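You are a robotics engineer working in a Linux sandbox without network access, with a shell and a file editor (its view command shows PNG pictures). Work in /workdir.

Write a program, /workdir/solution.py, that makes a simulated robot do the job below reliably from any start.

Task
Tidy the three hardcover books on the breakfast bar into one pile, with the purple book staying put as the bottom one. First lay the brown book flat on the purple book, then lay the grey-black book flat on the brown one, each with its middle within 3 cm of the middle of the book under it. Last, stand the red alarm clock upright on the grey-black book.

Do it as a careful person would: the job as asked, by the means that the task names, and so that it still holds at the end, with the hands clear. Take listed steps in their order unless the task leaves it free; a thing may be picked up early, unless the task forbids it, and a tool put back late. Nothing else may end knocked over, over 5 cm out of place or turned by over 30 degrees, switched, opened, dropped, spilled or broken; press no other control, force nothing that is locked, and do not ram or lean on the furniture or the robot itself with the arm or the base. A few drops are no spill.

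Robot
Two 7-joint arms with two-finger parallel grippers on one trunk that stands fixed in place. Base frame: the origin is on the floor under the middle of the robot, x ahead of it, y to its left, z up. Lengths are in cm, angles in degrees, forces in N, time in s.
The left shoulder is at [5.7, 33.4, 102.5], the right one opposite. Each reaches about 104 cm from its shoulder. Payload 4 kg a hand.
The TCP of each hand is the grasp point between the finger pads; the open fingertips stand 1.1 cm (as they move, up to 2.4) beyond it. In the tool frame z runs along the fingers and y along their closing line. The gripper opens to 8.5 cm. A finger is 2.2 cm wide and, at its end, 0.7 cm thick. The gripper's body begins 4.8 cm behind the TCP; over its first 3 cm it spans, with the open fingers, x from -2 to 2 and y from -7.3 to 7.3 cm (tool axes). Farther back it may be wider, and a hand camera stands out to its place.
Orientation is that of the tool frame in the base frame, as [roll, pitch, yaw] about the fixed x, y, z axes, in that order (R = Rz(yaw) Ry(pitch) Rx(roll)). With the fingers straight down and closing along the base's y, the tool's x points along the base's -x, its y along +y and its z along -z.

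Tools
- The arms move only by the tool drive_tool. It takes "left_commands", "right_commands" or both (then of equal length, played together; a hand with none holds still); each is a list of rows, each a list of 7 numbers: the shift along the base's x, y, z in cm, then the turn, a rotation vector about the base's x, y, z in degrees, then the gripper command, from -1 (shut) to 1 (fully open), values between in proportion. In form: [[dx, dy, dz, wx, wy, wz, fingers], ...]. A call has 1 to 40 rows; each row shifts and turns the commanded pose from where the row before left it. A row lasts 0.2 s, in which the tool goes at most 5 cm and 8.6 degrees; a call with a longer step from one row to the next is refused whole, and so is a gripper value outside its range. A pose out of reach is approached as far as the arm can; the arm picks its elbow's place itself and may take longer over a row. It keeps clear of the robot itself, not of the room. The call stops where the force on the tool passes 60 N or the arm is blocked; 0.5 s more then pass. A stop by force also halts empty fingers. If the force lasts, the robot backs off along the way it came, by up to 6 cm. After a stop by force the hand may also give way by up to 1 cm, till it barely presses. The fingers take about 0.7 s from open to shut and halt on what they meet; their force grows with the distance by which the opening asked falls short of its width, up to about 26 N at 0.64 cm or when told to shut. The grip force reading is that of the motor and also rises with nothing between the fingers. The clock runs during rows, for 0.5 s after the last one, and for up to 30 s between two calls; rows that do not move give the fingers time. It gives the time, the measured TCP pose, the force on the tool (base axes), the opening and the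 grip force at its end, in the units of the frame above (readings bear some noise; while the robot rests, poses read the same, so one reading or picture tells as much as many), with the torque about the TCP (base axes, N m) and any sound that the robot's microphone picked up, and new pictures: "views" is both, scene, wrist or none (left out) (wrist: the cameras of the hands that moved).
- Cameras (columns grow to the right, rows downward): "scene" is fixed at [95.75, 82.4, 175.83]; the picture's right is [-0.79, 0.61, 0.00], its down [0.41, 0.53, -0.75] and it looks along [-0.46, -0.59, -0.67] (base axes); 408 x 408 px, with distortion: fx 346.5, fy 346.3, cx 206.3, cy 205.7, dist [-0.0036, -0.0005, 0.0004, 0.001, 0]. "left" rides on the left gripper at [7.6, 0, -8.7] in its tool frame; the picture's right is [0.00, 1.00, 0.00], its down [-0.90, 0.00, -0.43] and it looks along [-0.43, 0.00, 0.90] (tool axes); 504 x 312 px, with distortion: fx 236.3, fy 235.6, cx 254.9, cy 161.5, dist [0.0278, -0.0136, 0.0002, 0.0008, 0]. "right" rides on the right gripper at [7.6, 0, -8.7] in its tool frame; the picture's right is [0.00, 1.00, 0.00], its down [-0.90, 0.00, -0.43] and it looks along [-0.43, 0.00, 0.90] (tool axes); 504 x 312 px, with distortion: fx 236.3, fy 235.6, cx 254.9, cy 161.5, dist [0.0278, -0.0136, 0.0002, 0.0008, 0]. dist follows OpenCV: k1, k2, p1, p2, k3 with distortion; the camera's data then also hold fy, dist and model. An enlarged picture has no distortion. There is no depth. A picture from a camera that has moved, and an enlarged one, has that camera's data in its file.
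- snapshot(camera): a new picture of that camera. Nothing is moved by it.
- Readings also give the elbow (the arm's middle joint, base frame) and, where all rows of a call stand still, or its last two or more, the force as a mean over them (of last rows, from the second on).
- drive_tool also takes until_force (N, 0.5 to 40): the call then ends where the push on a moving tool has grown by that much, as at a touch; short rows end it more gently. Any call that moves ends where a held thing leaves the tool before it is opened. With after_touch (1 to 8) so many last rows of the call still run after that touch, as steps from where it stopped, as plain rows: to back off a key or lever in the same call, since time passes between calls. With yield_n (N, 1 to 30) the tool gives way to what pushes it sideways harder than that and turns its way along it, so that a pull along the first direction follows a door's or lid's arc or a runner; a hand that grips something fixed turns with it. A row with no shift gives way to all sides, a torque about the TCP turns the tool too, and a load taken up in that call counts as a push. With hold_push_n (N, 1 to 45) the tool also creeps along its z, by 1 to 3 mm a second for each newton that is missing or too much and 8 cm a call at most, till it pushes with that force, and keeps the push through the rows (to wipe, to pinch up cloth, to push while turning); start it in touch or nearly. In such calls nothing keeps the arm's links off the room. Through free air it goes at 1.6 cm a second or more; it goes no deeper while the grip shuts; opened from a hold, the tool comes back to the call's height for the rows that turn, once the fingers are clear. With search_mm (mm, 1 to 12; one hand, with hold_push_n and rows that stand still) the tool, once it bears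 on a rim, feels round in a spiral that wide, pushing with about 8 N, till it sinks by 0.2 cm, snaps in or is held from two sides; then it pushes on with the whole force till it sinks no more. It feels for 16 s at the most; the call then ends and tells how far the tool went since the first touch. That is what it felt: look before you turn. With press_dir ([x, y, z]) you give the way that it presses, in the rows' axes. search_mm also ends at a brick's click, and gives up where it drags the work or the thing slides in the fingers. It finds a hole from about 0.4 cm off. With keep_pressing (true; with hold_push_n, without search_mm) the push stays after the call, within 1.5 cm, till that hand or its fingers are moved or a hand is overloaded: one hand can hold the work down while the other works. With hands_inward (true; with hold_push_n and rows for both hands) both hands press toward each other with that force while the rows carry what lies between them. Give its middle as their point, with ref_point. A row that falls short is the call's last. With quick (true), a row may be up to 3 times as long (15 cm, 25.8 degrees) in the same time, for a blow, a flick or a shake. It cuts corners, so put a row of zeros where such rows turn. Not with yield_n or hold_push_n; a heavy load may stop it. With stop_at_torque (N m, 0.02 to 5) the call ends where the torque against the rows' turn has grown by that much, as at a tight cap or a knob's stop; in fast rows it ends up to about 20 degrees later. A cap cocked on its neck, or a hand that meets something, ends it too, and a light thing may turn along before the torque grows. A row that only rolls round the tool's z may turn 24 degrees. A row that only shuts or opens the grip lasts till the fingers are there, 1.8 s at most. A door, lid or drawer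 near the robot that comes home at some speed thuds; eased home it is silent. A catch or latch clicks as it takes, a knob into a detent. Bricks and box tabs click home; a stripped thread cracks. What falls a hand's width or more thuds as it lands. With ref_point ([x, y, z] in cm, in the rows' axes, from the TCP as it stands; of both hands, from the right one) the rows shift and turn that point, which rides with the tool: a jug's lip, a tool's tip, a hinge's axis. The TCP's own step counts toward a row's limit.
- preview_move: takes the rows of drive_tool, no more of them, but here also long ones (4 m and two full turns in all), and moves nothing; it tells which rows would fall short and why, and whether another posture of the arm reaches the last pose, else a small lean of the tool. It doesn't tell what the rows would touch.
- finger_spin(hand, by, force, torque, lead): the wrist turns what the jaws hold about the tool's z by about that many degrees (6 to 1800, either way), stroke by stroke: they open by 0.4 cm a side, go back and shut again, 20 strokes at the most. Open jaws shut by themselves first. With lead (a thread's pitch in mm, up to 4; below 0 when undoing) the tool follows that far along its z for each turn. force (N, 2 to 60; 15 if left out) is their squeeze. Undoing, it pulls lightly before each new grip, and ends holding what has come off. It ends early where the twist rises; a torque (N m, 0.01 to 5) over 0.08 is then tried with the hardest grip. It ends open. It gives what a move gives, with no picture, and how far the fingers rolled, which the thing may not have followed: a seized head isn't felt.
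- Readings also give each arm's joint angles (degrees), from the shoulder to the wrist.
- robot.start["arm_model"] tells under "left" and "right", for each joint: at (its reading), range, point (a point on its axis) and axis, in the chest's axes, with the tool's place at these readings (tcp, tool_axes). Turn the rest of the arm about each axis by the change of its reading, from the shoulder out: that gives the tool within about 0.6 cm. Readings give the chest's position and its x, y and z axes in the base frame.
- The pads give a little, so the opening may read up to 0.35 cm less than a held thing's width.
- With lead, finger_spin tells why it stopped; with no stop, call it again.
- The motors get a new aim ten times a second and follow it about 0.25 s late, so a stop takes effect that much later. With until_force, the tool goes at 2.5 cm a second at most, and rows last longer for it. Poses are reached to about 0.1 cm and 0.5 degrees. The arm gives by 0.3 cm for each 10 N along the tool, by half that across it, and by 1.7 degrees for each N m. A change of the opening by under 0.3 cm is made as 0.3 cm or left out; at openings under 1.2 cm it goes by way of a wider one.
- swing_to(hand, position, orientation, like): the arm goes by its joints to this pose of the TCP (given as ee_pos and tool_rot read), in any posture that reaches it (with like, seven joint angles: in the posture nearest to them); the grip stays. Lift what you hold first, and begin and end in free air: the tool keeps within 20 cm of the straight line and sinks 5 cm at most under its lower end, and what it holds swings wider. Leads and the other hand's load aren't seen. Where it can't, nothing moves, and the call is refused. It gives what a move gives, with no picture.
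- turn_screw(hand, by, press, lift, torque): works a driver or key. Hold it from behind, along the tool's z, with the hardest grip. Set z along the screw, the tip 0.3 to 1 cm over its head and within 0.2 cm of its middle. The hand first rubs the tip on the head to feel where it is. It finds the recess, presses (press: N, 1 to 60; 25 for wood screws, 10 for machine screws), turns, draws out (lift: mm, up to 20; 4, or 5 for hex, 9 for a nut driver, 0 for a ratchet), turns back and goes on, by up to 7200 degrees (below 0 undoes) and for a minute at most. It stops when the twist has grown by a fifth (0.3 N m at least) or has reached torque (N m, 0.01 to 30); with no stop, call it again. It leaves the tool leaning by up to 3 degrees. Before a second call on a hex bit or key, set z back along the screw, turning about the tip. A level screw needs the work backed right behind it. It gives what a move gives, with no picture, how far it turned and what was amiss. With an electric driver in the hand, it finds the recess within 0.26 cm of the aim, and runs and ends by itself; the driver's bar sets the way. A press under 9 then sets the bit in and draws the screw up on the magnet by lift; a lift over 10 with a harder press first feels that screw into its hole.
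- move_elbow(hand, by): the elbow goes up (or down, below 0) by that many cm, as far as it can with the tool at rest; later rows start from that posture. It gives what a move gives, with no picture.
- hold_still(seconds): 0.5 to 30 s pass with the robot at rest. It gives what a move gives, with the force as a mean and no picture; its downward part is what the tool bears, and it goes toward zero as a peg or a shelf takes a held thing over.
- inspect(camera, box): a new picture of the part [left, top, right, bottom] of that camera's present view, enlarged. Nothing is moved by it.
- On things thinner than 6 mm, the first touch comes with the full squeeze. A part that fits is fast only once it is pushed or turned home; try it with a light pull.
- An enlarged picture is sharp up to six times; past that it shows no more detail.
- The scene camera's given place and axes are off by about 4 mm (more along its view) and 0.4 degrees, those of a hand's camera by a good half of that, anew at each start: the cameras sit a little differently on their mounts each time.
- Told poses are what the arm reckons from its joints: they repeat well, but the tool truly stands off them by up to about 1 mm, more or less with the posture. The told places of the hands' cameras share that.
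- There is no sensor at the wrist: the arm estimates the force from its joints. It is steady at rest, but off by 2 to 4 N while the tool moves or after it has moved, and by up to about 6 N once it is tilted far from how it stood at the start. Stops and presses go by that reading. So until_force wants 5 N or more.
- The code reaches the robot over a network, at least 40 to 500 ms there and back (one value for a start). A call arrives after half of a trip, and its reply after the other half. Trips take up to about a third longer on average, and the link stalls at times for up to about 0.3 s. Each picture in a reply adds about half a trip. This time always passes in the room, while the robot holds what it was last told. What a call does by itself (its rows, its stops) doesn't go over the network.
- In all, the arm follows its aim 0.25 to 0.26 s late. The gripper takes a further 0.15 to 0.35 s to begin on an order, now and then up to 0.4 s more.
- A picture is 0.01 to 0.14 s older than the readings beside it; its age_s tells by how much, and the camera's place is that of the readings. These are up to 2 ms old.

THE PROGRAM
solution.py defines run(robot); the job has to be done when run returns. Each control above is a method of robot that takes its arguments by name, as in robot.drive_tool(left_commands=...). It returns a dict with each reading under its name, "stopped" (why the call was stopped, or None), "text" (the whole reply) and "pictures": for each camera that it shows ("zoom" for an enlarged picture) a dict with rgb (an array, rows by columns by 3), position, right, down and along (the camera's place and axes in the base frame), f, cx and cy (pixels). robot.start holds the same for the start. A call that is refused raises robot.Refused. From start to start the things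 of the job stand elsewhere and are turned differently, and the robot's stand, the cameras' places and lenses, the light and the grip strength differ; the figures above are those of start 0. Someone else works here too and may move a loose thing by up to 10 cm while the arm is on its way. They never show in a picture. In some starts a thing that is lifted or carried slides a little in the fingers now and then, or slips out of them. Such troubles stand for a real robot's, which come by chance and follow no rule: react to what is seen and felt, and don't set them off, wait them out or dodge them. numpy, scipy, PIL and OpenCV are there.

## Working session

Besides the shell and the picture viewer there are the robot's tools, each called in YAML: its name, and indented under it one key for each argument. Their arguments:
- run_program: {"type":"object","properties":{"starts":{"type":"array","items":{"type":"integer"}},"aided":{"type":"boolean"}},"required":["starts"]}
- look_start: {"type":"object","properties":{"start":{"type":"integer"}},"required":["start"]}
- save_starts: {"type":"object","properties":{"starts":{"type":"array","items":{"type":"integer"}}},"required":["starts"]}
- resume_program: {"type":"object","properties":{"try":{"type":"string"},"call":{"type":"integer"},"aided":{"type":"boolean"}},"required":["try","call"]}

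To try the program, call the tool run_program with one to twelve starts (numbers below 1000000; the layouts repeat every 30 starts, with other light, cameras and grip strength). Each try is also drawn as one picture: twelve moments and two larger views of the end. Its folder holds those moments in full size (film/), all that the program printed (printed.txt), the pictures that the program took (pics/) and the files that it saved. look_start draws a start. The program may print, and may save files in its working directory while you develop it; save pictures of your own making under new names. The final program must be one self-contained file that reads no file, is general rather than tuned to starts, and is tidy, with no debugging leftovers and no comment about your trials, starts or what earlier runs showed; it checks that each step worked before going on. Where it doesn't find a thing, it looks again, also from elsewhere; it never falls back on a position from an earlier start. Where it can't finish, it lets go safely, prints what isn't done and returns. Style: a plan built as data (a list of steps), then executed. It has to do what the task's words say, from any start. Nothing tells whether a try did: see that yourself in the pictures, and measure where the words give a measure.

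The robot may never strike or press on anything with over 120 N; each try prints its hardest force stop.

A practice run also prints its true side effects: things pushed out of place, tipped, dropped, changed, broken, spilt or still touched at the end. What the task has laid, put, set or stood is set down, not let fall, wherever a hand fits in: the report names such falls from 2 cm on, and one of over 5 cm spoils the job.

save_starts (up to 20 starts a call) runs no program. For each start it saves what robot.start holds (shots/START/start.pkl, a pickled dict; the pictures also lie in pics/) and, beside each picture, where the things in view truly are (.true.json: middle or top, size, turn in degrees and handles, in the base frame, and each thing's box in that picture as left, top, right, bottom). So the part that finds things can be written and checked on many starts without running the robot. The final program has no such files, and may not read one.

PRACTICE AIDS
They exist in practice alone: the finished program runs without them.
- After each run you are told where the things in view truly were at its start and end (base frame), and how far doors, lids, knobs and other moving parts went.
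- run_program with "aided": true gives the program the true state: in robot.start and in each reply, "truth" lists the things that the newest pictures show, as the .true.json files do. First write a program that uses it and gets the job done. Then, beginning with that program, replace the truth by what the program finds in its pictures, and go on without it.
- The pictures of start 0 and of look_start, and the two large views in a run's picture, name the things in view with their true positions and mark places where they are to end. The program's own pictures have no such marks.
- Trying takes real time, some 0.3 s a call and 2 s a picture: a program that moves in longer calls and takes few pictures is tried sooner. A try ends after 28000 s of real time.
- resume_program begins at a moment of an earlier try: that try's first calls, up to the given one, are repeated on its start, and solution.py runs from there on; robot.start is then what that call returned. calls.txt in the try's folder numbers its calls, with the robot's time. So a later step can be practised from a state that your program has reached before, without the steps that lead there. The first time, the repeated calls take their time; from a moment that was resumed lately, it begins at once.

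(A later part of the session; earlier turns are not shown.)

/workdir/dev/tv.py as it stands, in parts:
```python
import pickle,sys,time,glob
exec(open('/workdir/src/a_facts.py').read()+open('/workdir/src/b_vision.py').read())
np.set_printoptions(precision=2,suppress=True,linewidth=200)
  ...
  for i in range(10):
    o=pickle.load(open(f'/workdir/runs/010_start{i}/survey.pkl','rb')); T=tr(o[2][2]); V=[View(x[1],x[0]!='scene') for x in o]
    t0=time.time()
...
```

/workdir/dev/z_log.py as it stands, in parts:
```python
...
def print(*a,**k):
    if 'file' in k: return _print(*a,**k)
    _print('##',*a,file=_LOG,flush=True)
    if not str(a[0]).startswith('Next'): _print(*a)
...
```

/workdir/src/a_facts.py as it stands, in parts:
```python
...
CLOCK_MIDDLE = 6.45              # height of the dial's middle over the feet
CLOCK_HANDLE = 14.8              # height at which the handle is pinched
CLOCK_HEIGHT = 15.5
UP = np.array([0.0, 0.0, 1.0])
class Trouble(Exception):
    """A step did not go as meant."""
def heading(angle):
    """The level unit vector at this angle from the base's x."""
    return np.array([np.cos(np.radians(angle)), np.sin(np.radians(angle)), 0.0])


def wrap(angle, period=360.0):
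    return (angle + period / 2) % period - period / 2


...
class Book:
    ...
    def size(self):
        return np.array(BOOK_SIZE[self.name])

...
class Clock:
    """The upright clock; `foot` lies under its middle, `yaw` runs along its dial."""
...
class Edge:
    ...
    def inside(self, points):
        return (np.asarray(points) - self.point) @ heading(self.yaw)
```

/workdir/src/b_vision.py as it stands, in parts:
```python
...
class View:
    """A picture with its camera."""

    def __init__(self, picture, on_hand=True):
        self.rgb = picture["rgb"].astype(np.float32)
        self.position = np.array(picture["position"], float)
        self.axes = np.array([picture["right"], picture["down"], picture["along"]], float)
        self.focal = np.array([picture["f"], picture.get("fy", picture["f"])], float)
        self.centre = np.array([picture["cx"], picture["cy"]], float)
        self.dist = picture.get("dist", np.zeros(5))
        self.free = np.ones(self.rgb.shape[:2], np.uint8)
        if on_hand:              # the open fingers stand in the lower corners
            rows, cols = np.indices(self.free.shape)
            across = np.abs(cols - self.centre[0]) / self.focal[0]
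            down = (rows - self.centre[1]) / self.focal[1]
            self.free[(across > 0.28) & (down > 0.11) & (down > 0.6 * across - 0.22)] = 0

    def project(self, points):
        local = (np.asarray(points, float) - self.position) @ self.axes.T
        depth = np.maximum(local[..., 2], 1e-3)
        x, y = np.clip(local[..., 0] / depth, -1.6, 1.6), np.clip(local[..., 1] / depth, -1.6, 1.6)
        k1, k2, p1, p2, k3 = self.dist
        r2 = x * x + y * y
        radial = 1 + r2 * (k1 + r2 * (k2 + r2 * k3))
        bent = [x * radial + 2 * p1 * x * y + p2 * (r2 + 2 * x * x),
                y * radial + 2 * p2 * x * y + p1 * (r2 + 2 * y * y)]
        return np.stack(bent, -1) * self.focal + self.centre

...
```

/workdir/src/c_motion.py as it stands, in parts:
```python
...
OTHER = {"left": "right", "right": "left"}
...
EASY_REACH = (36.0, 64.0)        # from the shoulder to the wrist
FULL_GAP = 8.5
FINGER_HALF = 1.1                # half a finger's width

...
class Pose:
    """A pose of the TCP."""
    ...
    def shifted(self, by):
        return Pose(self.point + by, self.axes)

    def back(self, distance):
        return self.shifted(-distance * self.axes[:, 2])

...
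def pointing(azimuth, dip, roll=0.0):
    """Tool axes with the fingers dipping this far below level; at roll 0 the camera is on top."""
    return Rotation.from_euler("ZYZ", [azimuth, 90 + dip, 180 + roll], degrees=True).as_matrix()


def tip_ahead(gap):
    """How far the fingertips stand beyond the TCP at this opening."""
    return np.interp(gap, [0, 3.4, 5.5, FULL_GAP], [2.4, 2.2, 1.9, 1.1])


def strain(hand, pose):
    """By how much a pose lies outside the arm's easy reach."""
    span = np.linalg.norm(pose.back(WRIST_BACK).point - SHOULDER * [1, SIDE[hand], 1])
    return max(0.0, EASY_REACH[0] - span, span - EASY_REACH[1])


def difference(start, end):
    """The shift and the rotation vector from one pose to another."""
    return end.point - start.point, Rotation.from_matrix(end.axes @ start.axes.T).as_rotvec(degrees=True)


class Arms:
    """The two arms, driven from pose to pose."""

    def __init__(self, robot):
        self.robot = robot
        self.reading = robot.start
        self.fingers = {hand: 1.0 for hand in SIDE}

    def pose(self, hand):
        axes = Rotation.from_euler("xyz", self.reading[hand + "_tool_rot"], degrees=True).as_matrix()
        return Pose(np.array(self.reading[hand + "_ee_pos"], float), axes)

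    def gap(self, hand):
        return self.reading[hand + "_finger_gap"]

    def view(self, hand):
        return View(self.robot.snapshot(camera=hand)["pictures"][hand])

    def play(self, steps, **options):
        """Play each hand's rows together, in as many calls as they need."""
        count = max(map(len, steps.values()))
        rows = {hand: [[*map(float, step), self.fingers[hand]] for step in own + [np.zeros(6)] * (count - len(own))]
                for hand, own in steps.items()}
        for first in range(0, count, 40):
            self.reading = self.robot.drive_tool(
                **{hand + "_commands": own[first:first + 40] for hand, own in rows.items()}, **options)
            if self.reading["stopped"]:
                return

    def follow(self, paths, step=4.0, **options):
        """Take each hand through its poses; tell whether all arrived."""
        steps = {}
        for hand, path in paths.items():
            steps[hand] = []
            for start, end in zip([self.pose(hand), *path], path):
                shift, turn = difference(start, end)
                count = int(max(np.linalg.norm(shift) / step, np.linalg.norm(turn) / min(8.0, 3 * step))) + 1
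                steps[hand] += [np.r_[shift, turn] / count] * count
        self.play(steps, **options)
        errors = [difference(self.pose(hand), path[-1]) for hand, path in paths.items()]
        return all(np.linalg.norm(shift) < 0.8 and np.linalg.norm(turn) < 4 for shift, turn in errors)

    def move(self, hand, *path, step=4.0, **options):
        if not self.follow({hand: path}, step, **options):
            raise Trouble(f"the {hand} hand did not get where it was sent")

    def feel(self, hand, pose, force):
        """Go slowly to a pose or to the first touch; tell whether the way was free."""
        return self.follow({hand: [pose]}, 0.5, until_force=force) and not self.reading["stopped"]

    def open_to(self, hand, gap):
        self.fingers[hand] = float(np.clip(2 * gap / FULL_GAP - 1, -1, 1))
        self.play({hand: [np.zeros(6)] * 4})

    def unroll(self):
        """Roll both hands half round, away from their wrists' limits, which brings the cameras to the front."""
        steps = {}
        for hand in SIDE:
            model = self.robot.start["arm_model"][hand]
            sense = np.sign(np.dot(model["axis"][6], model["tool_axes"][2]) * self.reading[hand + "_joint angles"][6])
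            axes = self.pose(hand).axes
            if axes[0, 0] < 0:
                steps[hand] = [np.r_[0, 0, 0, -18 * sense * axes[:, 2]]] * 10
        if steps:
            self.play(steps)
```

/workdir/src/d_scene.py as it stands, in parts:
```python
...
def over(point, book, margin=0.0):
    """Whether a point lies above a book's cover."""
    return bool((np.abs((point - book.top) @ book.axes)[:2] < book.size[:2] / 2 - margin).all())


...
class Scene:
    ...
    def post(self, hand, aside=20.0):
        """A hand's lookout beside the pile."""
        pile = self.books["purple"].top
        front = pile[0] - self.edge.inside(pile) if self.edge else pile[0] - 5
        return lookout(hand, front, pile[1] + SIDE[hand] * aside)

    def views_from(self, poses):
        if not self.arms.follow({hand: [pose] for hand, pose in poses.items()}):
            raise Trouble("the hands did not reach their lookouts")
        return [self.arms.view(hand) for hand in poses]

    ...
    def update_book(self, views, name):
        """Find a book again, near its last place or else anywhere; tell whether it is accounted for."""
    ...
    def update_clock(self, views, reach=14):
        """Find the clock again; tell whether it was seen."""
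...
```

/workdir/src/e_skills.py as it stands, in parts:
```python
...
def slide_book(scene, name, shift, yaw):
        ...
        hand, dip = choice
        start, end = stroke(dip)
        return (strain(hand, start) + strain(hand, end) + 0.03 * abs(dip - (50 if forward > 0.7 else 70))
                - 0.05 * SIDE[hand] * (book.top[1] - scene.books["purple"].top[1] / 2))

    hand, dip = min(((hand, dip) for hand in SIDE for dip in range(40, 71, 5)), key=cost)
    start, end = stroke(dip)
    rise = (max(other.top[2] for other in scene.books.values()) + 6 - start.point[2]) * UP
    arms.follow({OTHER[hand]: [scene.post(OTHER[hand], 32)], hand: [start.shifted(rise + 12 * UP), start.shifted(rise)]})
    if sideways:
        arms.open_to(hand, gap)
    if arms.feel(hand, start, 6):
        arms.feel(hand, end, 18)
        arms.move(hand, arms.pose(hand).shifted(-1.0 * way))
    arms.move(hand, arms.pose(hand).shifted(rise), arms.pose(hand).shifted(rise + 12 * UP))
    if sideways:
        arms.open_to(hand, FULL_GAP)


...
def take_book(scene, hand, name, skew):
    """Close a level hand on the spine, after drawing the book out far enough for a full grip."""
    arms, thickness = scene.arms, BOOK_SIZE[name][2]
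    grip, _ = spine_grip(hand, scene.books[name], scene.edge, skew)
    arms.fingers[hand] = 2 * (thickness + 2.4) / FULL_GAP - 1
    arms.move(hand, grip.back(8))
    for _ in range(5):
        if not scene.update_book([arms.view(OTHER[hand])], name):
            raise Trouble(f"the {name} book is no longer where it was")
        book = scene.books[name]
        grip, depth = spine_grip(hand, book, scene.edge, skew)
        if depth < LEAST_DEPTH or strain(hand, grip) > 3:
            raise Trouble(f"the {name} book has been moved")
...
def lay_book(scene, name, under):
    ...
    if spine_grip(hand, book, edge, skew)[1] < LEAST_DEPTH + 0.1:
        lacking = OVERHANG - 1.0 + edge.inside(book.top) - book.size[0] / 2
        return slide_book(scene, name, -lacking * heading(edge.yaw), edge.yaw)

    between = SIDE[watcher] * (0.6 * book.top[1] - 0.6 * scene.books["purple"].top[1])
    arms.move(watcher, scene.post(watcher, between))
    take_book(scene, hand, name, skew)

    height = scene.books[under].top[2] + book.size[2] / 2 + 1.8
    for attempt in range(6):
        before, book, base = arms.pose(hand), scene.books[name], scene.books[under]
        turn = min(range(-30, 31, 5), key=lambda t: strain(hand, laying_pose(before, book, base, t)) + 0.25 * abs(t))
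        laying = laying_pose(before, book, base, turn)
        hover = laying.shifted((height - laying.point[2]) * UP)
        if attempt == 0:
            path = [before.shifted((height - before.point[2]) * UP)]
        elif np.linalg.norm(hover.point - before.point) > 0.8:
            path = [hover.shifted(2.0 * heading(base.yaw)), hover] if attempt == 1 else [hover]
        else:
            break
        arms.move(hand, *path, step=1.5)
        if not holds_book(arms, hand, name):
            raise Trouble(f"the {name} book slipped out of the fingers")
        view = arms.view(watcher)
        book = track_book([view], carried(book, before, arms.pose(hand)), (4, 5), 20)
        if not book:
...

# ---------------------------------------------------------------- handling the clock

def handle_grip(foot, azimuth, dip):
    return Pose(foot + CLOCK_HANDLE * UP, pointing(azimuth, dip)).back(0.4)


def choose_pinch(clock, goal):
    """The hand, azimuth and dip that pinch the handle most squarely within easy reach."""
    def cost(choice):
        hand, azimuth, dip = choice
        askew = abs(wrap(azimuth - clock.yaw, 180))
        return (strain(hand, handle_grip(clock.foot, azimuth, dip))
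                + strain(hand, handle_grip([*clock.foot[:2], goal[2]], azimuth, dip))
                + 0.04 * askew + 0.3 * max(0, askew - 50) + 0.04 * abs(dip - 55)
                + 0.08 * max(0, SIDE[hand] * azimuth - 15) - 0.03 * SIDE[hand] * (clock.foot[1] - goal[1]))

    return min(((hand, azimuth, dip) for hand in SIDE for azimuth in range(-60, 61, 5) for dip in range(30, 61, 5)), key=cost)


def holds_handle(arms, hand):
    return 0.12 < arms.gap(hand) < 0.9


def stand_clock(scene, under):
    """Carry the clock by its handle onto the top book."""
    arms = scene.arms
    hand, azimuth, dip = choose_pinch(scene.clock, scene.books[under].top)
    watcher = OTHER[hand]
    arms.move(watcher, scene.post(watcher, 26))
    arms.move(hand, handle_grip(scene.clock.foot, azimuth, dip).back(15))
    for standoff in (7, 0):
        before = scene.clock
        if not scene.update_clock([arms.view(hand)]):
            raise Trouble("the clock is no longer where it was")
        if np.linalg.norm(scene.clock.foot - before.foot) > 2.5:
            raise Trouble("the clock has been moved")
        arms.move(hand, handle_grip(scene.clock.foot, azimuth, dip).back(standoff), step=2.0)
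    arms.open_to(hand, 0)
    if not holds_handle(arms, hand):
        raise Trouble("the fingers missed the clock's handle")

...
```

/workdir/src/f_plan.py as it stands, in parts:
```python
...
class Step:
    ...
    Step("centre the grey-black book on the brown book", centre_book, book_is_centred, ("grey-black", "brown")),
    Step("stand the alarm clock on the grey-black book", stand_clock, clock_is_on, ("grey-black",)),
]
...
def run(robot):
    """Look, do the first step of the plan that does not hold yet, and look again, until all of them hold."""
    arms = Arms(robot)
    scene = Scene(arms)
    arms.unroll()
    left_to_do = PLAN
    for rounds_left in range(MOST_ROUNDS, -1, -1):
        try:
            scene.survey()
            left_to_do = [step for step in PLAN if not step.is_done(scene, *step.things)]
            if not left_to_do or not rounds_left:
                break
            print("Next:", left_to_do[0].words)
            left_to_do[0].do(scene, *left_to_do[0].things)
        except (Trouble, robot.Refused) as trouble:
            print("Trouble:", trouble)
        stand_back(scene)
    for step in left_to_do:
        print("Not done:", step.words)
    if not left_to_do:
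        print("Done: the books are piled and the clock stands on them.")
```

View /tmp/a.png

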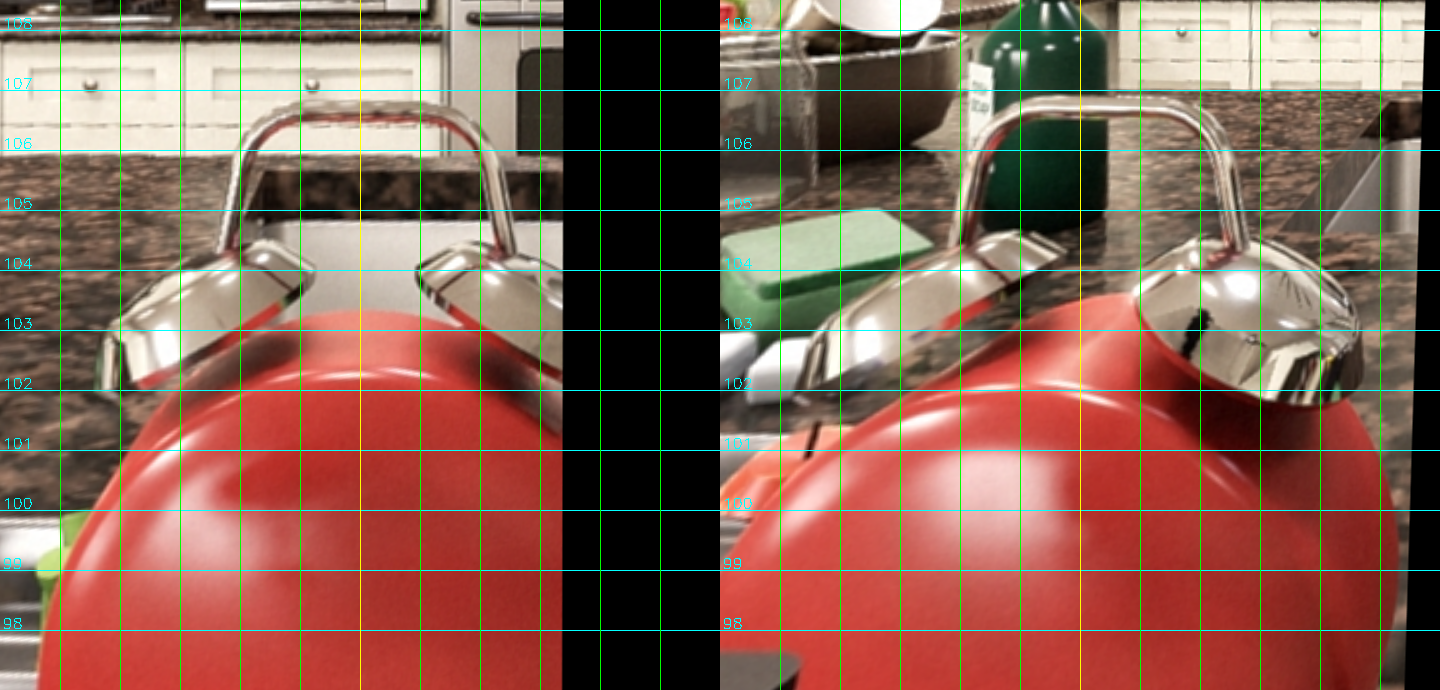

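```bash
cd /workdir; python3 - <<'E'
s=open('src/c_motion.py').read()
a=s.index('class Arms:')
s=s[:a]+'''class Arms:
    """The two arms, driven from pose to pose."""

    def __init__(self, robot):
        self.robot = robot
        self.reading = robot.start
        self.aim = {hand: self.pose(hand) for hand in SIDE}
        self.opening = {hand: FULL_GAP for hand in SIDE}

    def pose(self, hand):
        axes = Rotation.from_euler("xyz", self.reading[hand + "_tool_rot"], degrees=True).as_matrix()
        return Pose(np.array(self.reading[hand + "_ee_pos"], float), axes)

    def gap(self, hand):
        return self.reading[hand + "_finger_gap"]

    def view(self, hand):
        return View(self.robot.snapshot(camera=hand)["pictures"][hand], self.gap(hand))

    def play(self, steps, **options):
        """Play each hand's rows together, in as many calls as they need."""
        count = max(map(len, steps.values()))
        rows = {hand: [[*map(float, step), float(2 * self.opening[hand] / FULL_GAP - 1)]
                       for step in own + [np.zeros(6)] * (count - len(own))] for hand, own in steps.items()}
        for first in range(0, count, 40):
            self.reading = self.robot.drive_tool(
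                **{hand + "_commands": own[first:first + 40] for hand, own in rows.items()}, **options)
            if self.reading["stopped"]:
                return

    def follow(self, paths, step=4.0, **options):
        """Take each hand through its poses; tell whether all arrived without a stop."""
        steps = {}
        for hand, path in paths.items():
            steps[hand] = []
            for start, end in zip([self.aim[hand], *path], path):
                shift, turn = difference(start, end)
                count = int(max(np.linalg.norm(shift) / step, np.linalg.norm(turn) / min(8.0, 3 * step))) + 1
                steps[hand] += [np.r_[shift, turn] / count] * count
        self.play(steps, **options)
        arrived = {}
        for hand, path in paths.items():
            shift, turn = map(np.linalg.norm, difference(self.pose(hand), path[-1]))
            arrived[hand] = shift < 0.8 and turn < 4 and not self.reading["stopped"]
            self.aim[hand] = path[-1] if arrived[hand] else self.pose(hand)
        return all(arrived.values())

    def move(self, hand, *path, step=4.0):
        if not self.follow({hand: path}, step):
            raise Trouble(f"the {hand} hand did not get where it was sent")

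    def feel(self, hand, pose, force):
        """Go slowly to a pose or to the first touch; tell whether the way was free."""
        return self.follow({hand: [pose]}, 0.5, until_force=force)

    def open_to(self, hand, gap):
        if gap != self.opening[hand]:
            self.opening[hand] = gap
            self.play({hand: [np.zeros(6)] * 4})

    def swing(self, hand, pose):
        """Go by the joints to a pose in free air, into the posture that leaves every joint room."""
        angles = Rotation.from_matrix(pose.axes).as_euler("xyz", degrees=True)
        try:
            self.reading = self.robot.swing_to(hand=hand, position=pose.point.tolist(), orientation=angles.tolist(),
                                               like=EASY_POSTURE)
        except self.robot.Refused:
            return False
        self.aim[hand] = self.pose(hand)
        return True

    def is_at_ease(self, hand):
        return bool((np.abs(np.subtract(self.reading[hand + "_joint angles"], EASY_POSTURE)) < [35, 30, 25, 45, 45, 45, 45]).all())

    def unroll(self, hand):
        """Bring the camera to the front by half a roll away from the wrist's limit."""
        model, pose = self.robot.start["arm_model"][hand], self.aim[hand]
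        sense = np.sign(np.dot(model["axis"][6], model["tool_axes"][2]) * self.reading[hand + "_joint angles"][6])
        rolls = Rotation.from_euler("z", [[-90 * sense], [-180 * sense]], degrees=True).as_matrix()
        self.follow({hand: [Pose(pose.point, pose.axes @ roll) for roll in rolls]})

    def take_posts(self, posts):
        """Bring both hands, open, to poses in free air, each arm in its easy posture."""
        for hand, pose in posts.items():
            if self.aim[hand].axes[0, 0] < -0.5 and not self.swing(hand, pose):
                self.unroll(hand)
        self.opening = {hand: FULL_GAP for hand in SIDE}
        arrived = self.follow({hand: [pose] for hand, pose in posts.items()})
        for hand, pose in posts.items():
            if not (arrived and self.is_at_ease(hand)):
                self.swing(hand, pose)
'''
s=s.replace('''FULL_GAP = 8.5
''','''EASY_POSTURE = [20, 15, 0, 65, 10, 75, -18]      # elbow up, wrist unrolled
FULL_GAP = 8.5
''')
open('src/c_motion.py','w').write(s)

s=open('src/b_vision.py').read()
a=s.index('    def __init__(self, picture'); b=s.index('    def project')
s=s[:a]+'''    def __init__(self, picture, gap=8.5):
        self.rgb = picture["rgb"].astype(np.float32)
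        self.position = np.array(picture["position"], float)
        self.axes = np.array([picture["right"], picture["down"], picture["along"]], float)
        self.focal = np.array([picture["f"], picture.get("fy", picture["f"])], float)
        self.centre = np.array([picture["cx"], picture["cy"]], float)
        self.dist = picture.get("dist", np.zeros(5))
        rows, cols = np.indices(self.rgb.shape[:2])
        outward = np.abs(cols - self.centre[0]) / self.focal[0] - 0.033 * gap
        down = (rows - self.centre[1]) / self.focal[1]
        fingers = (outward > 0) & (down > 0.04 + 0.008 * gap) & (down > 0.6 * outward - 0.05)
        self.free = (~fingers).astype(np.uint8)

'''+s[b:]
s=s.replace('"""A picture with its camera."""','"""A hand\'s picture with its camera; `free` marks what the fingers, this far apart, leave in sight."""')
open('src/b_vision.py','w').write(s)

s=open('src/d_scene.py').read()
s=s.replace('''        if not self.arms.follow({hand: [pose] for hand, pose in poses.items()}):
            raise Trouble("the hands did not reach their lookouts")
''','''        self.arms.take_posts(poses)
''')
open('src/d_scene.py','w').write(s)

s=open('src/a_facts.py').read()
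s=s.replace("CLOCK_HANDLE = 14.8              # height at which the handle is pinched","CLOCK_HANDLE = 15.2              # height of the handle's crossbar")
open('src/a_facts.py','w').write(s)

s=open('src/e_skills.py').read()
s=s.replace("arms.fingers[hand] = 2 * (thickness + 2.4) / FULL_GAP - 1","arms.opening[hand] = thickness + 2.4")
s=s.replace('''    if sideways:
        arms.open_to(hand, gap)
    if arms.feel(hand, start, 6):
        arms.feel(hand, end, 18)
        arms.move(hand, arms.pose(hand).shifted(-1.0 * way))
    arms.move(hand, arms.pose(hand).shifted(rise), arms.pose(hand).shifted(rise + 12 * UP))
    if sideways:
        arms.open_to(hand, FULL_GAP)
''','''    arms.open_to(hand, gap)
    if arms.feel(hand, start, 6):
        arms.feel(hand, end, 18)
    clear = arms.aim[hand].shifted(-way)
    arms.move(hand, clear, clear.shifted(rise))
''')
s=s.replace("hand: [start.shifted(rise + 12 * UP), start.shifted(rise)]})","hand: [start.shifted(rise).back(10), start.shifted(rise)]})")
s=s.replace('''    height = scene.books[under].top[2] + book.size[2] / 2 + 1.8''','''    height = scene.books[under].top[2] + book.size[2] / 2 + 2.0''')
s=s.replace("path = [hover.shifted(2.0 * heading(base.yaw)), hover] if attempt == 1 else [hover]",
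"""inward = heading(base.yaw)
            excess = max(0.0, (before.point - hover.point) @ inward - 1.8)
            path = [before.shifted(-excess * inward), hover.shifted(1.5 * inward), hover] if attempt == 1 else [hover]""")
a=s.index("# ---------------------------------------------------------------- handling the clock")
s=s[:a]+'''# ---------------------------------------------------------------- handling the clock

HOOK_DIP = 18.0
HOOK_GAP = 1.8
HOOK_DEPTH = 1.9                 # how far the lower finger reaches through the handle


def hook_pose(hand, foot, azimuth):
    """The pose with the lower finger through the clock's handle and the upper one over it."""
    axes = pointing(azimuth, HOOK_DIP, 90 * SIDE[hand])
    return Pose(foot + (CLOCK_HANDLE + 0.1) * UP, axes).back(tip_ahead(HOOK_GAP) - HOOK_DEPTH)


def pinch_pose(foot, azimuth, dip):
    """The pose with a finger before and a finger behind the clock's handle."""
    return Pose(foot + (CLOCK_HANDLE - 0.4) * UP, pointing(azimuth, dip)).back(0.4)


def outward_turn(hand, azimuth):
    """By how much a hand points to its own side, which brings its wrist toward the other arm."""
    return max(0.0, SIDE[hand] * azimuth - 20)


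def hook_choices(clock):
    """Cost, hand and azimuth of each way to put a finger squarely enough through the handle."""
    return [(strain(hand, hook_pose(hand, clock.foot + 5 * UP, azimuth)) + 0.08 * abs(askew)
             + 0.01 * abs(azimuth) + 0.1 * outward_turn(hand, azimuth), hand, azimuth)
            for hand in SIDE for side in (-90, 90) for askew in range(-20, 21, 5)
            for azimuth in [wrap(clock.yaw + side + askew)] if abs(azimuth) < 110]


def can_hook(clock):
    return min(hook_choices(clock))[0] < 3.0


def holds_handle(arms, hand):
    return 0.12 < arms.gap(hand) < 0.9


def see_clock_still(scene, views):
    """Find the clock more exactly; it has to stand where it stood."""
    before = scene.clock
    if not scene.update_clock(views) or np.linalg.norm(scene.clock.foot - before.foot) > 2.0:
        raise Trouble("the clock has been moved")


def turn_clock(scene, under):
    """Pinch the handle and turn the clock where it stands, so that a finger can go through the handle."""
    arms, clock = scene.arms, scene.clock

    def cost(choice):
        hand, start, end, dip = choice
        return (sum(strain(hand, pinch_pose(clock.foot, azimuth, dip)) + 0.1 * outward_turn(hand, azimuth) for azimuth in (start, end))
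                + 0.04 * abs(wrap(start - clock.yaw, 180)) + 0.01 * abs(end - start) + 0.03 * abs(dip - 50) + 2 * ease[end])

    azimuths = range(-70, 71, 10)
    ease = {end: min(hook_choices(replace(clock, yaw=end)))[0] for end in azimuths}
    hand, start, end, dip = min(((hand, start, end, dip) for hand in SIDE for start in azimuths for end in azimuths
                                 for dip in (20, 30, 40, 50) if abs(wrap(start - clock.yaw, 180)) < 50), key=cost)
    arms.follow({OTHER[hand]: [scene.post(OTHER[hand], 30)]})
    for standoff in (14, 6):
        arms.move(hand, pinch_pose(scene.clock.foot, start, dip).back(standoff))
        see_clock_still(scene, [arms.view(hand)])
    foot = scene.clock.foot
    arms.move(hand, pinch_pose(foot, start, dip), step=2.0)
    arms.open_to(hand, 0)
    if not holds_handle(arms, hand):
        raise Trouble("the fingers missed the clock's handle")
    arms.move(hand, *(pinch_pose(foot + 0.5 * UP, azimuth, dip) for azimuth in np.linspace(start, end, 8)),
              pinch_pose(foot, end, dip), step=2.0)
    arms.open_to(hand, FULL_GAP)
    arms.move(hand, arms.aim[hand].back(8), step=2.0)


def stand_clock(scene, under):
    """Carry the clock onto the top book with a finger through its handle."""
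    arms = scene.arms
    _, hand, azimuth = min(hook_choices(scene.clock))
    watcher = OTHER[hand]
    arms.follow({watcher: [scene.post(watcher, 30)]})
    arms.move(hand, pinch_pose(scene.clock.foot, azimuth, 40).back(14))
    views = [arms.view(hand)]
    see_clock_still(scene, views)
    _, _, azimuth = min(choice for choice in hook_choices(scene.clock) if choice[1] == hand)
    arms.opening[hand] = HOOK_GAP
    for standoff in (12, 4):
        arms.move(hand, hook_pose(hand, scene.clock.foot, azimuth).back(standoff))
        view = arms.view(hand)
        settled = scene.clock
        see_clock_still(scene, [view])
        scene.clock = settled
        views.append(view)
        see_clock_still(scene, views)
    hook = hook_pose(hand, scene.clock.foot, azimuth)
    arms.move(hand, hook.back(3.5), hook, step=1.0)
    arms.open_to(hand, 0)
    if not holds_handle(arms, hand):
        raise Trouble("the fingers missed the clock's handle")

    scene.update_book([arms.view(watcher)], under)
    goal = scene.books[under].top
    turned = min(range(-70, 71, 5), key=lambda a: strain(hand, hook_pose(hand, goal, a)) + 0.1 * outward_turn(hand, a)
                 + 0.02 * abs(a - azimuth))
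    above = hook_pose(hand, goal + 1.3 * UP, turned)
    lifted = hook.shifted((above.point[2] - hook.point[2]) * UP)
    if not arms.follow({hand: [lifted, above]}, 1.5) or not holds_handle(arms, hand):
        raise Trouble("the clock did not get over the pile")
    arms.feel(hand, above.shifted(-1.4 * UP), 5)
    scene.clock = replace(scene.clock, foot=goal)
    arms.open_to(hand, HOOK_GAP)
    arms.move(hand, arms.aim[hand].back(7), step=1.0)


def clock_is_on(scene, under):
    return over(scene.clock.foot, scene.books[under], 3.0)


def clock_is_ready(scene, under):
    return clock_is_on(scene, under) or can_hook(scene.clock)


def stand_back(scene):
    """Set down whatever is held, let go, and draw both hands back to where they are free."""
    arms = scene.arms
    for hand in SIDE:
        if arms.opening[hand] == 0 and arms.gap(hand) > 0.12:
            arms.feel(hand, arms.aim[hand].shifted(-12 * UP), 7)
            arms.open_to(hand, arms.gap(hand) + 1.5)
        pose = arms.aim[hand]
        if abs(pose.axes[2, 2]) < 0.2:
            room = scene.edge.inside(pose.point) + 10.5
        else:
            room = min(8.0, (122 - pose.point[2]) / max(-pose.axes[2, 2], 0.3))
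        if room > 0.5:
            arms.follow({hand: [pose.back(room)]}, 2.0)
        if abs(pose.axes[2, 2]) < 0.2:
            arms.follow({hand: [scene.post(hand)]})
'''
open('src/e_skills.py','w').write(s)
s=open('src/f_plan.py').read()
s=s.replace('''    Step("stand the alarm''','''    Step("turn the alarm clock's handle toward a hand", turn_clock, clock_is_ready, ("grey-black",)),
    Step("stand the alarm''').replace("    arms.unroll()\n","")
open('src/f_plan.py','w').write(s)
s=open('dev/tv.py').read()
s=s.replace("View(x[1],x[0]!='scene')","View(x[1])")
open('dev/tv.py','w').write(s)
E
dev/build.sh; cat > /tmp/reach.py <<'E'
exec(''.join(open(f).read() for f in sorted(__import__('glob').glob('/workdir/src/*.py'))))
for x,y in((75,-10),(77,24),(84,-5),(87,18),(90,-10),(90,25),(90,0),(85,-27)):
    print(x,y,[ (yaw,round(float(min(hook_choices(Clock(np.array([x,y,91.5]),yaw)))[0]),1)) for yaw in range(-80,91,10)])
E
python3 /tmp/reach.py
```

```text
1048 solution.py
75 -10 [(-80, 0.1), (-70, 0.2), (-60, 0.3), (-50, 0.4), (-40, 0.5), (-30, 0.6), (-20, 0.7), (-10, 1.5), (0, 2.3), (10, 1.5), (20, 0.7), (30, 0.6), (40, 0.5), (50, 0.4), (60, 0.3), (70, 0.2), (80, 0.1), (90, 0.0)]
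77 24 [(-80, 0.1), (-70, 0.2), (-60, 1.0), (-50, 0.9), (-40, 1.6), (-30, 2.4), (-20, 3.4), (-10, 5.5), (0, 4.9), (10, 2.0), (20, 1.2), (30, 0.6), (40, 0.5), (50, 0.4), (60, 0.3), (70, 0.2), (80, 0.1), (90, 0.0)]
84 -5 [(-80, 0.1), (-70, 0.2), (-60, 0.3), (-50, 0.4), (-40, 0.5), (-30, 1.1), (-20, 1.9), (-10, 4.4), (0, 9.0), (10, 5.5), (20, 2.1), (30, 1.3), (40, 0.5), (50, 0.4), (60, 0.3), (70, 0.2), (80, 0.1), (90, 0.0)]
87 18 [(-80, 0.1), (-70, 0.2), (-60, 1.0), (-50, 1.8), (-40, 4.9), (-30, 7.4), (-20, 9.0), (-10, 11.8), (0, 13.0), (10, 8.0), (20, 3.5), (30, 1.6), (40, 0.9), (50, 0.4), (60, 0.3), (70, 0.2), (80, 0.1), (90, 0.0)]
90 -10 [(-80, 0.1), (-70, 0.2), (-60, 0.3), (-50, 0.8), (-40, 1.6), (-30, 2.4), (-20, 5.9), (-10, 10.2), (0, 14.9), (10, 12.2), (20, 9.0), (30, 6.7), (40, 5.6), (50, 4.8), (60, 2.4), (70, 1.2), (80, 0.5), (90, 0.0)]
90 25 [(-80, 0.1), (-70, 0.2), (-60, 1.0), (-50, 1.8), (-40, 4.6), (-30, 10.0), (-20, 14.7), (-10, 17.1), (0, 17.3), (10, 12.2), (20, 7.5), (30, 3.2), (40, 1.6), (50, 0.8), (60, 0.3), (70, 0.2), (80, 0.1), (90, 0.0)]
90 0 [(-80, 0.6), (-70, 0.2), (-60, 0.5), (-50, 1.3), (-40, 2.1), (-30, 3.9), (-20, 6.7), (-10, 10.5), (0, 15.0), (10, 10.5), (20, 6.7), (30, 3.9), (40, 2.1), (50, 1.3), (60, 0.5), (70, 0.2), (80, 0.6), (90, 1.3)]
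85 -27 [(-80, 0.1), (-70, 0.2), (-60, 0.3), (-50, 0.4), (-40, 0.9), (-30, 1.6), (-20, 3.3), (-10, 8.1), (0, 13.2), (10, 13.7), (20, 10.6), (30, 4.8), (40, 2.9), (50, 1.8), (60, 1.0), (70, 0.2), (80, 0.1), (90, 0.0)]
```

run_program:
  starts: [2,5,10,11,6,4]
  aided: true

```text
start 2: the program ran to its end; ended at 376 s after 207 calls; force stops 0; side effects: alarm clock tipped; picture: runs/020_start2/film.png
truly, at the start (base frame, cm): book middle [66.8, 29.5, 93.2], turned -46.0 degrees; book middle [66.5, 2.6, 93.0], turned 0.0 degrees; book middle [66.0, -27.0, 93.1], turned 0.0 degrees; alarm clock middle [84.2, -4.7, 99.1], turned 5.0 degrees
truly, at the end (base frame, cm): book middle [66.6, 2.4, 96.1], turned -2.0 degrees; book middle [66.6, 2.4, 93.0], turned -1.0 degrees; book middle [66.9, 2.5, 99.4], turned 5.0 degrees; alarm clock middle [80.7, 23.3, 94.0], turned 179.0 degrees
truly, parts that move: kitchen scale tare button slides from 0 (shut) to 2 (open) mm: -0 at the start, -0 to -0 on the way, -0 at the end; kitchen faucet tap lever turns from 0 (shut) to 40 (open) degrees: -0 at the start, -0 to -0 on the way, -0 at the end
Trouble: the brown book has been moved
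Trouble: the clock has been moved
Trouble: the clock has been moved
Trouble: the clock has been moved
Trouble: the clock has been moved
Trouble: the clock has been moved
Trouble: the clock has been moved
Trouble: the clock has been moved
Trouble: the clock has been moved
Not done: stand the alarm clock on the grey-black book

start 5: the program ran to its end; ended at 259 s after 130 calls; force stops 0; side effects: none; picture: runs/020_start5/film.png
truly, at the start (base frame, cm): book middle [61.8, 34.5, 93.2], turned -46.0 degrees; book middle [61.5, 7.6, 93.0], turned 0.0 degrees; book middle [61.0, -22.0, 93.1], turned 0.0 degrees; alarm clock middle [75.9, -10.4, 99.1], turned 165.0 degrees
truly, at the end (base frame, cm): book middle [61.5, 7.5, 96.1], turned 0.0 degrees; book middle [61.5, 7.6, 93.0], turned 0.0 degrees; book middle [61.7, 7.3, 99.4], turned -2.0 degrees; alarm clock middle [61.8, 8.2, 108.6], turned 166.0 degrees
truly, parts that move: kitchen scale tare button slides from 0 (shut) to 2 (open) mm: -0 at the start, -0 to -0 on the way, -0 at the end; kitchen faucet tap lever turns from 0 (shut) to 40 (open) degrees: -0 at the start, -0 to -0 on the way, -0 at the end
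Trouble: the brown book has been moved
Trouble: the brown book slipped out of the fingers
Done: the books are piled and the clock stands on them.

start 10: the program ran to its end; ended at 173 s after 98 calls; force stops 0; side effects: none; picture: runs/020_start10/film.png
truly, at the start (base frame, cm): book middle [66.8, 29.5, 93.2], turned -46.0 degrees; book middle [66.5, 2.6, 93.0], turned 0.0 degrees; book middle [66.0, -27.0, 93.1], turned 0.0 degrees; alarm clock middle [80.0, -21.9, 99.1], turned 61.0 degrees
truly, at the end (base frame, cm): book middle [66.4, 2.5, 96.1], turned 1.0 degrees; book middle [66.5, 2.6, 93.0], turned 1.0 degrees; book middle [66.3, 2.4, 99.4], turned 2.0 degrees; alarm clock middle [67.2, 2.2, 108.6], turned 61.0 degrees
truly, parts that move: kitchen scale tare button slides from 0 (shut) to 2 (open) mm: -0 at the start, -0 to -0 on the way, -0 at the end; kitchen faucet tap lever turns from 0 (shut) to 40 (open) degrees: -0 at the start, -0 to -0 on the way, -0 at the end
Done: the books are piled and the clock stands on them.

start 11: the program ran to its end; ended at 220 s after 104 calls; force stops 0; side effects: none; picture: runs/020_start11/film.png
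truly, at the start (base frame, cm): book middle [66.8, 24.5, 93.2], turned -46.0 degrees; book middle [66.5, -2.4, 93.0], turned 0.0 degrees; book middle [66.0, -32.0, 93.1], turned 0.0 degrees; alarm clock middle [80.3, -18.5, 99.1], turned -65.0 degrees
truly, at the end (base frame, cm): book middle [66.4, -2.6, 96.1], turned 0.0 degrees; book middle [66.5, -2.4, 93.0], turned 0.0 degrees; book middle [66.5, -2.4, 99.4], turned 0.0 degrees; alarm clock middle [64.8, -2.8, 108.6], turned -79.0 degrees
truly, parts that move: kitchen scale tare button slides from 0 (shut) to 2 (open) mm: -0 at the start, -0 to -0 on the way, -0 at the end; kitchen faucet tap lever turns from 0 (shut) to 40 (open) degrees: -0 at the start, -0 to -0 on the way, -0 at the end
Done: the books are piled and the clock stands on them.

start 6: the program ran to its end; ended at 299 s after 165 calls; force stops 0; side effects: none; picture: runs/020_start6/film.png
truly, at the start (base frame, cm): book middle [66.8, 34.5, 93.2], turned -46.0 degrees; book middle [66.5, 7.6, 93.0], turned 0.0 degrees; book middle [66.0, -22.0, 93.1], turned 0.0 degrees; alarm clock middle [81.6, 20.0, 99.1], turned 158.0 degrees
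truly, at the end (base frame, cm): book middle [66.8, 7.6, 96.1], turned -1.0 degrees; book middle [66.5, 7.6, 93.0], turned 0.0 degrees; book middle [66.9, 7.6, 99.4], turned -2.0 degrees; alarm clock middle [67.8, 8.0, 108.6], turned 120.0 degrees
truly, parts that move: kitchen scale tare button slides from 0 (shut) to 2 (open) mm: -0 at the start, -0 to -0 on the way, -0 at the end
Trouble: the brown book has been moved
Trouble: the right hand did not get where it was sent
Done: the books are piled and the clock stands on them.

start 4: the program ran to its end; ended at 162 s after 95 calls; force stops 0; side effects: none; picture: runs/020_start4/film.png
truly, at the start (base frame, cm): book middle [61.8, 24.5, 93.2], turned -46.0 degrees; book middle [61.5, -2.4, 93.0], turned 0.0 degrees; book middle [61.0, -32.0, 93.1], turned 0.0 degrees; alarm clock middle [76.4, 6.3, 99.1], turned -126.0 degrees
truly, at the end (base frame, cm): book middle [61.4, -2.1, 96.1], turned -1.0 degrees; book middle [61.5, -2.4, 93.0], turned -1.0 degrees; book middle [61.3, -2.1, 99.4], turned -2.0 degrees; alarm clock middle [60.4, -1.9, 108.6], turned -125.0 degrees
truly, parts that move: kitchen scale tare button slides from 0 (shut) to 2 (open) mm: -0 at the start, -0 to -0 on the way, -0 at the end
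Done: the books are piled and the clock stands on them.
```

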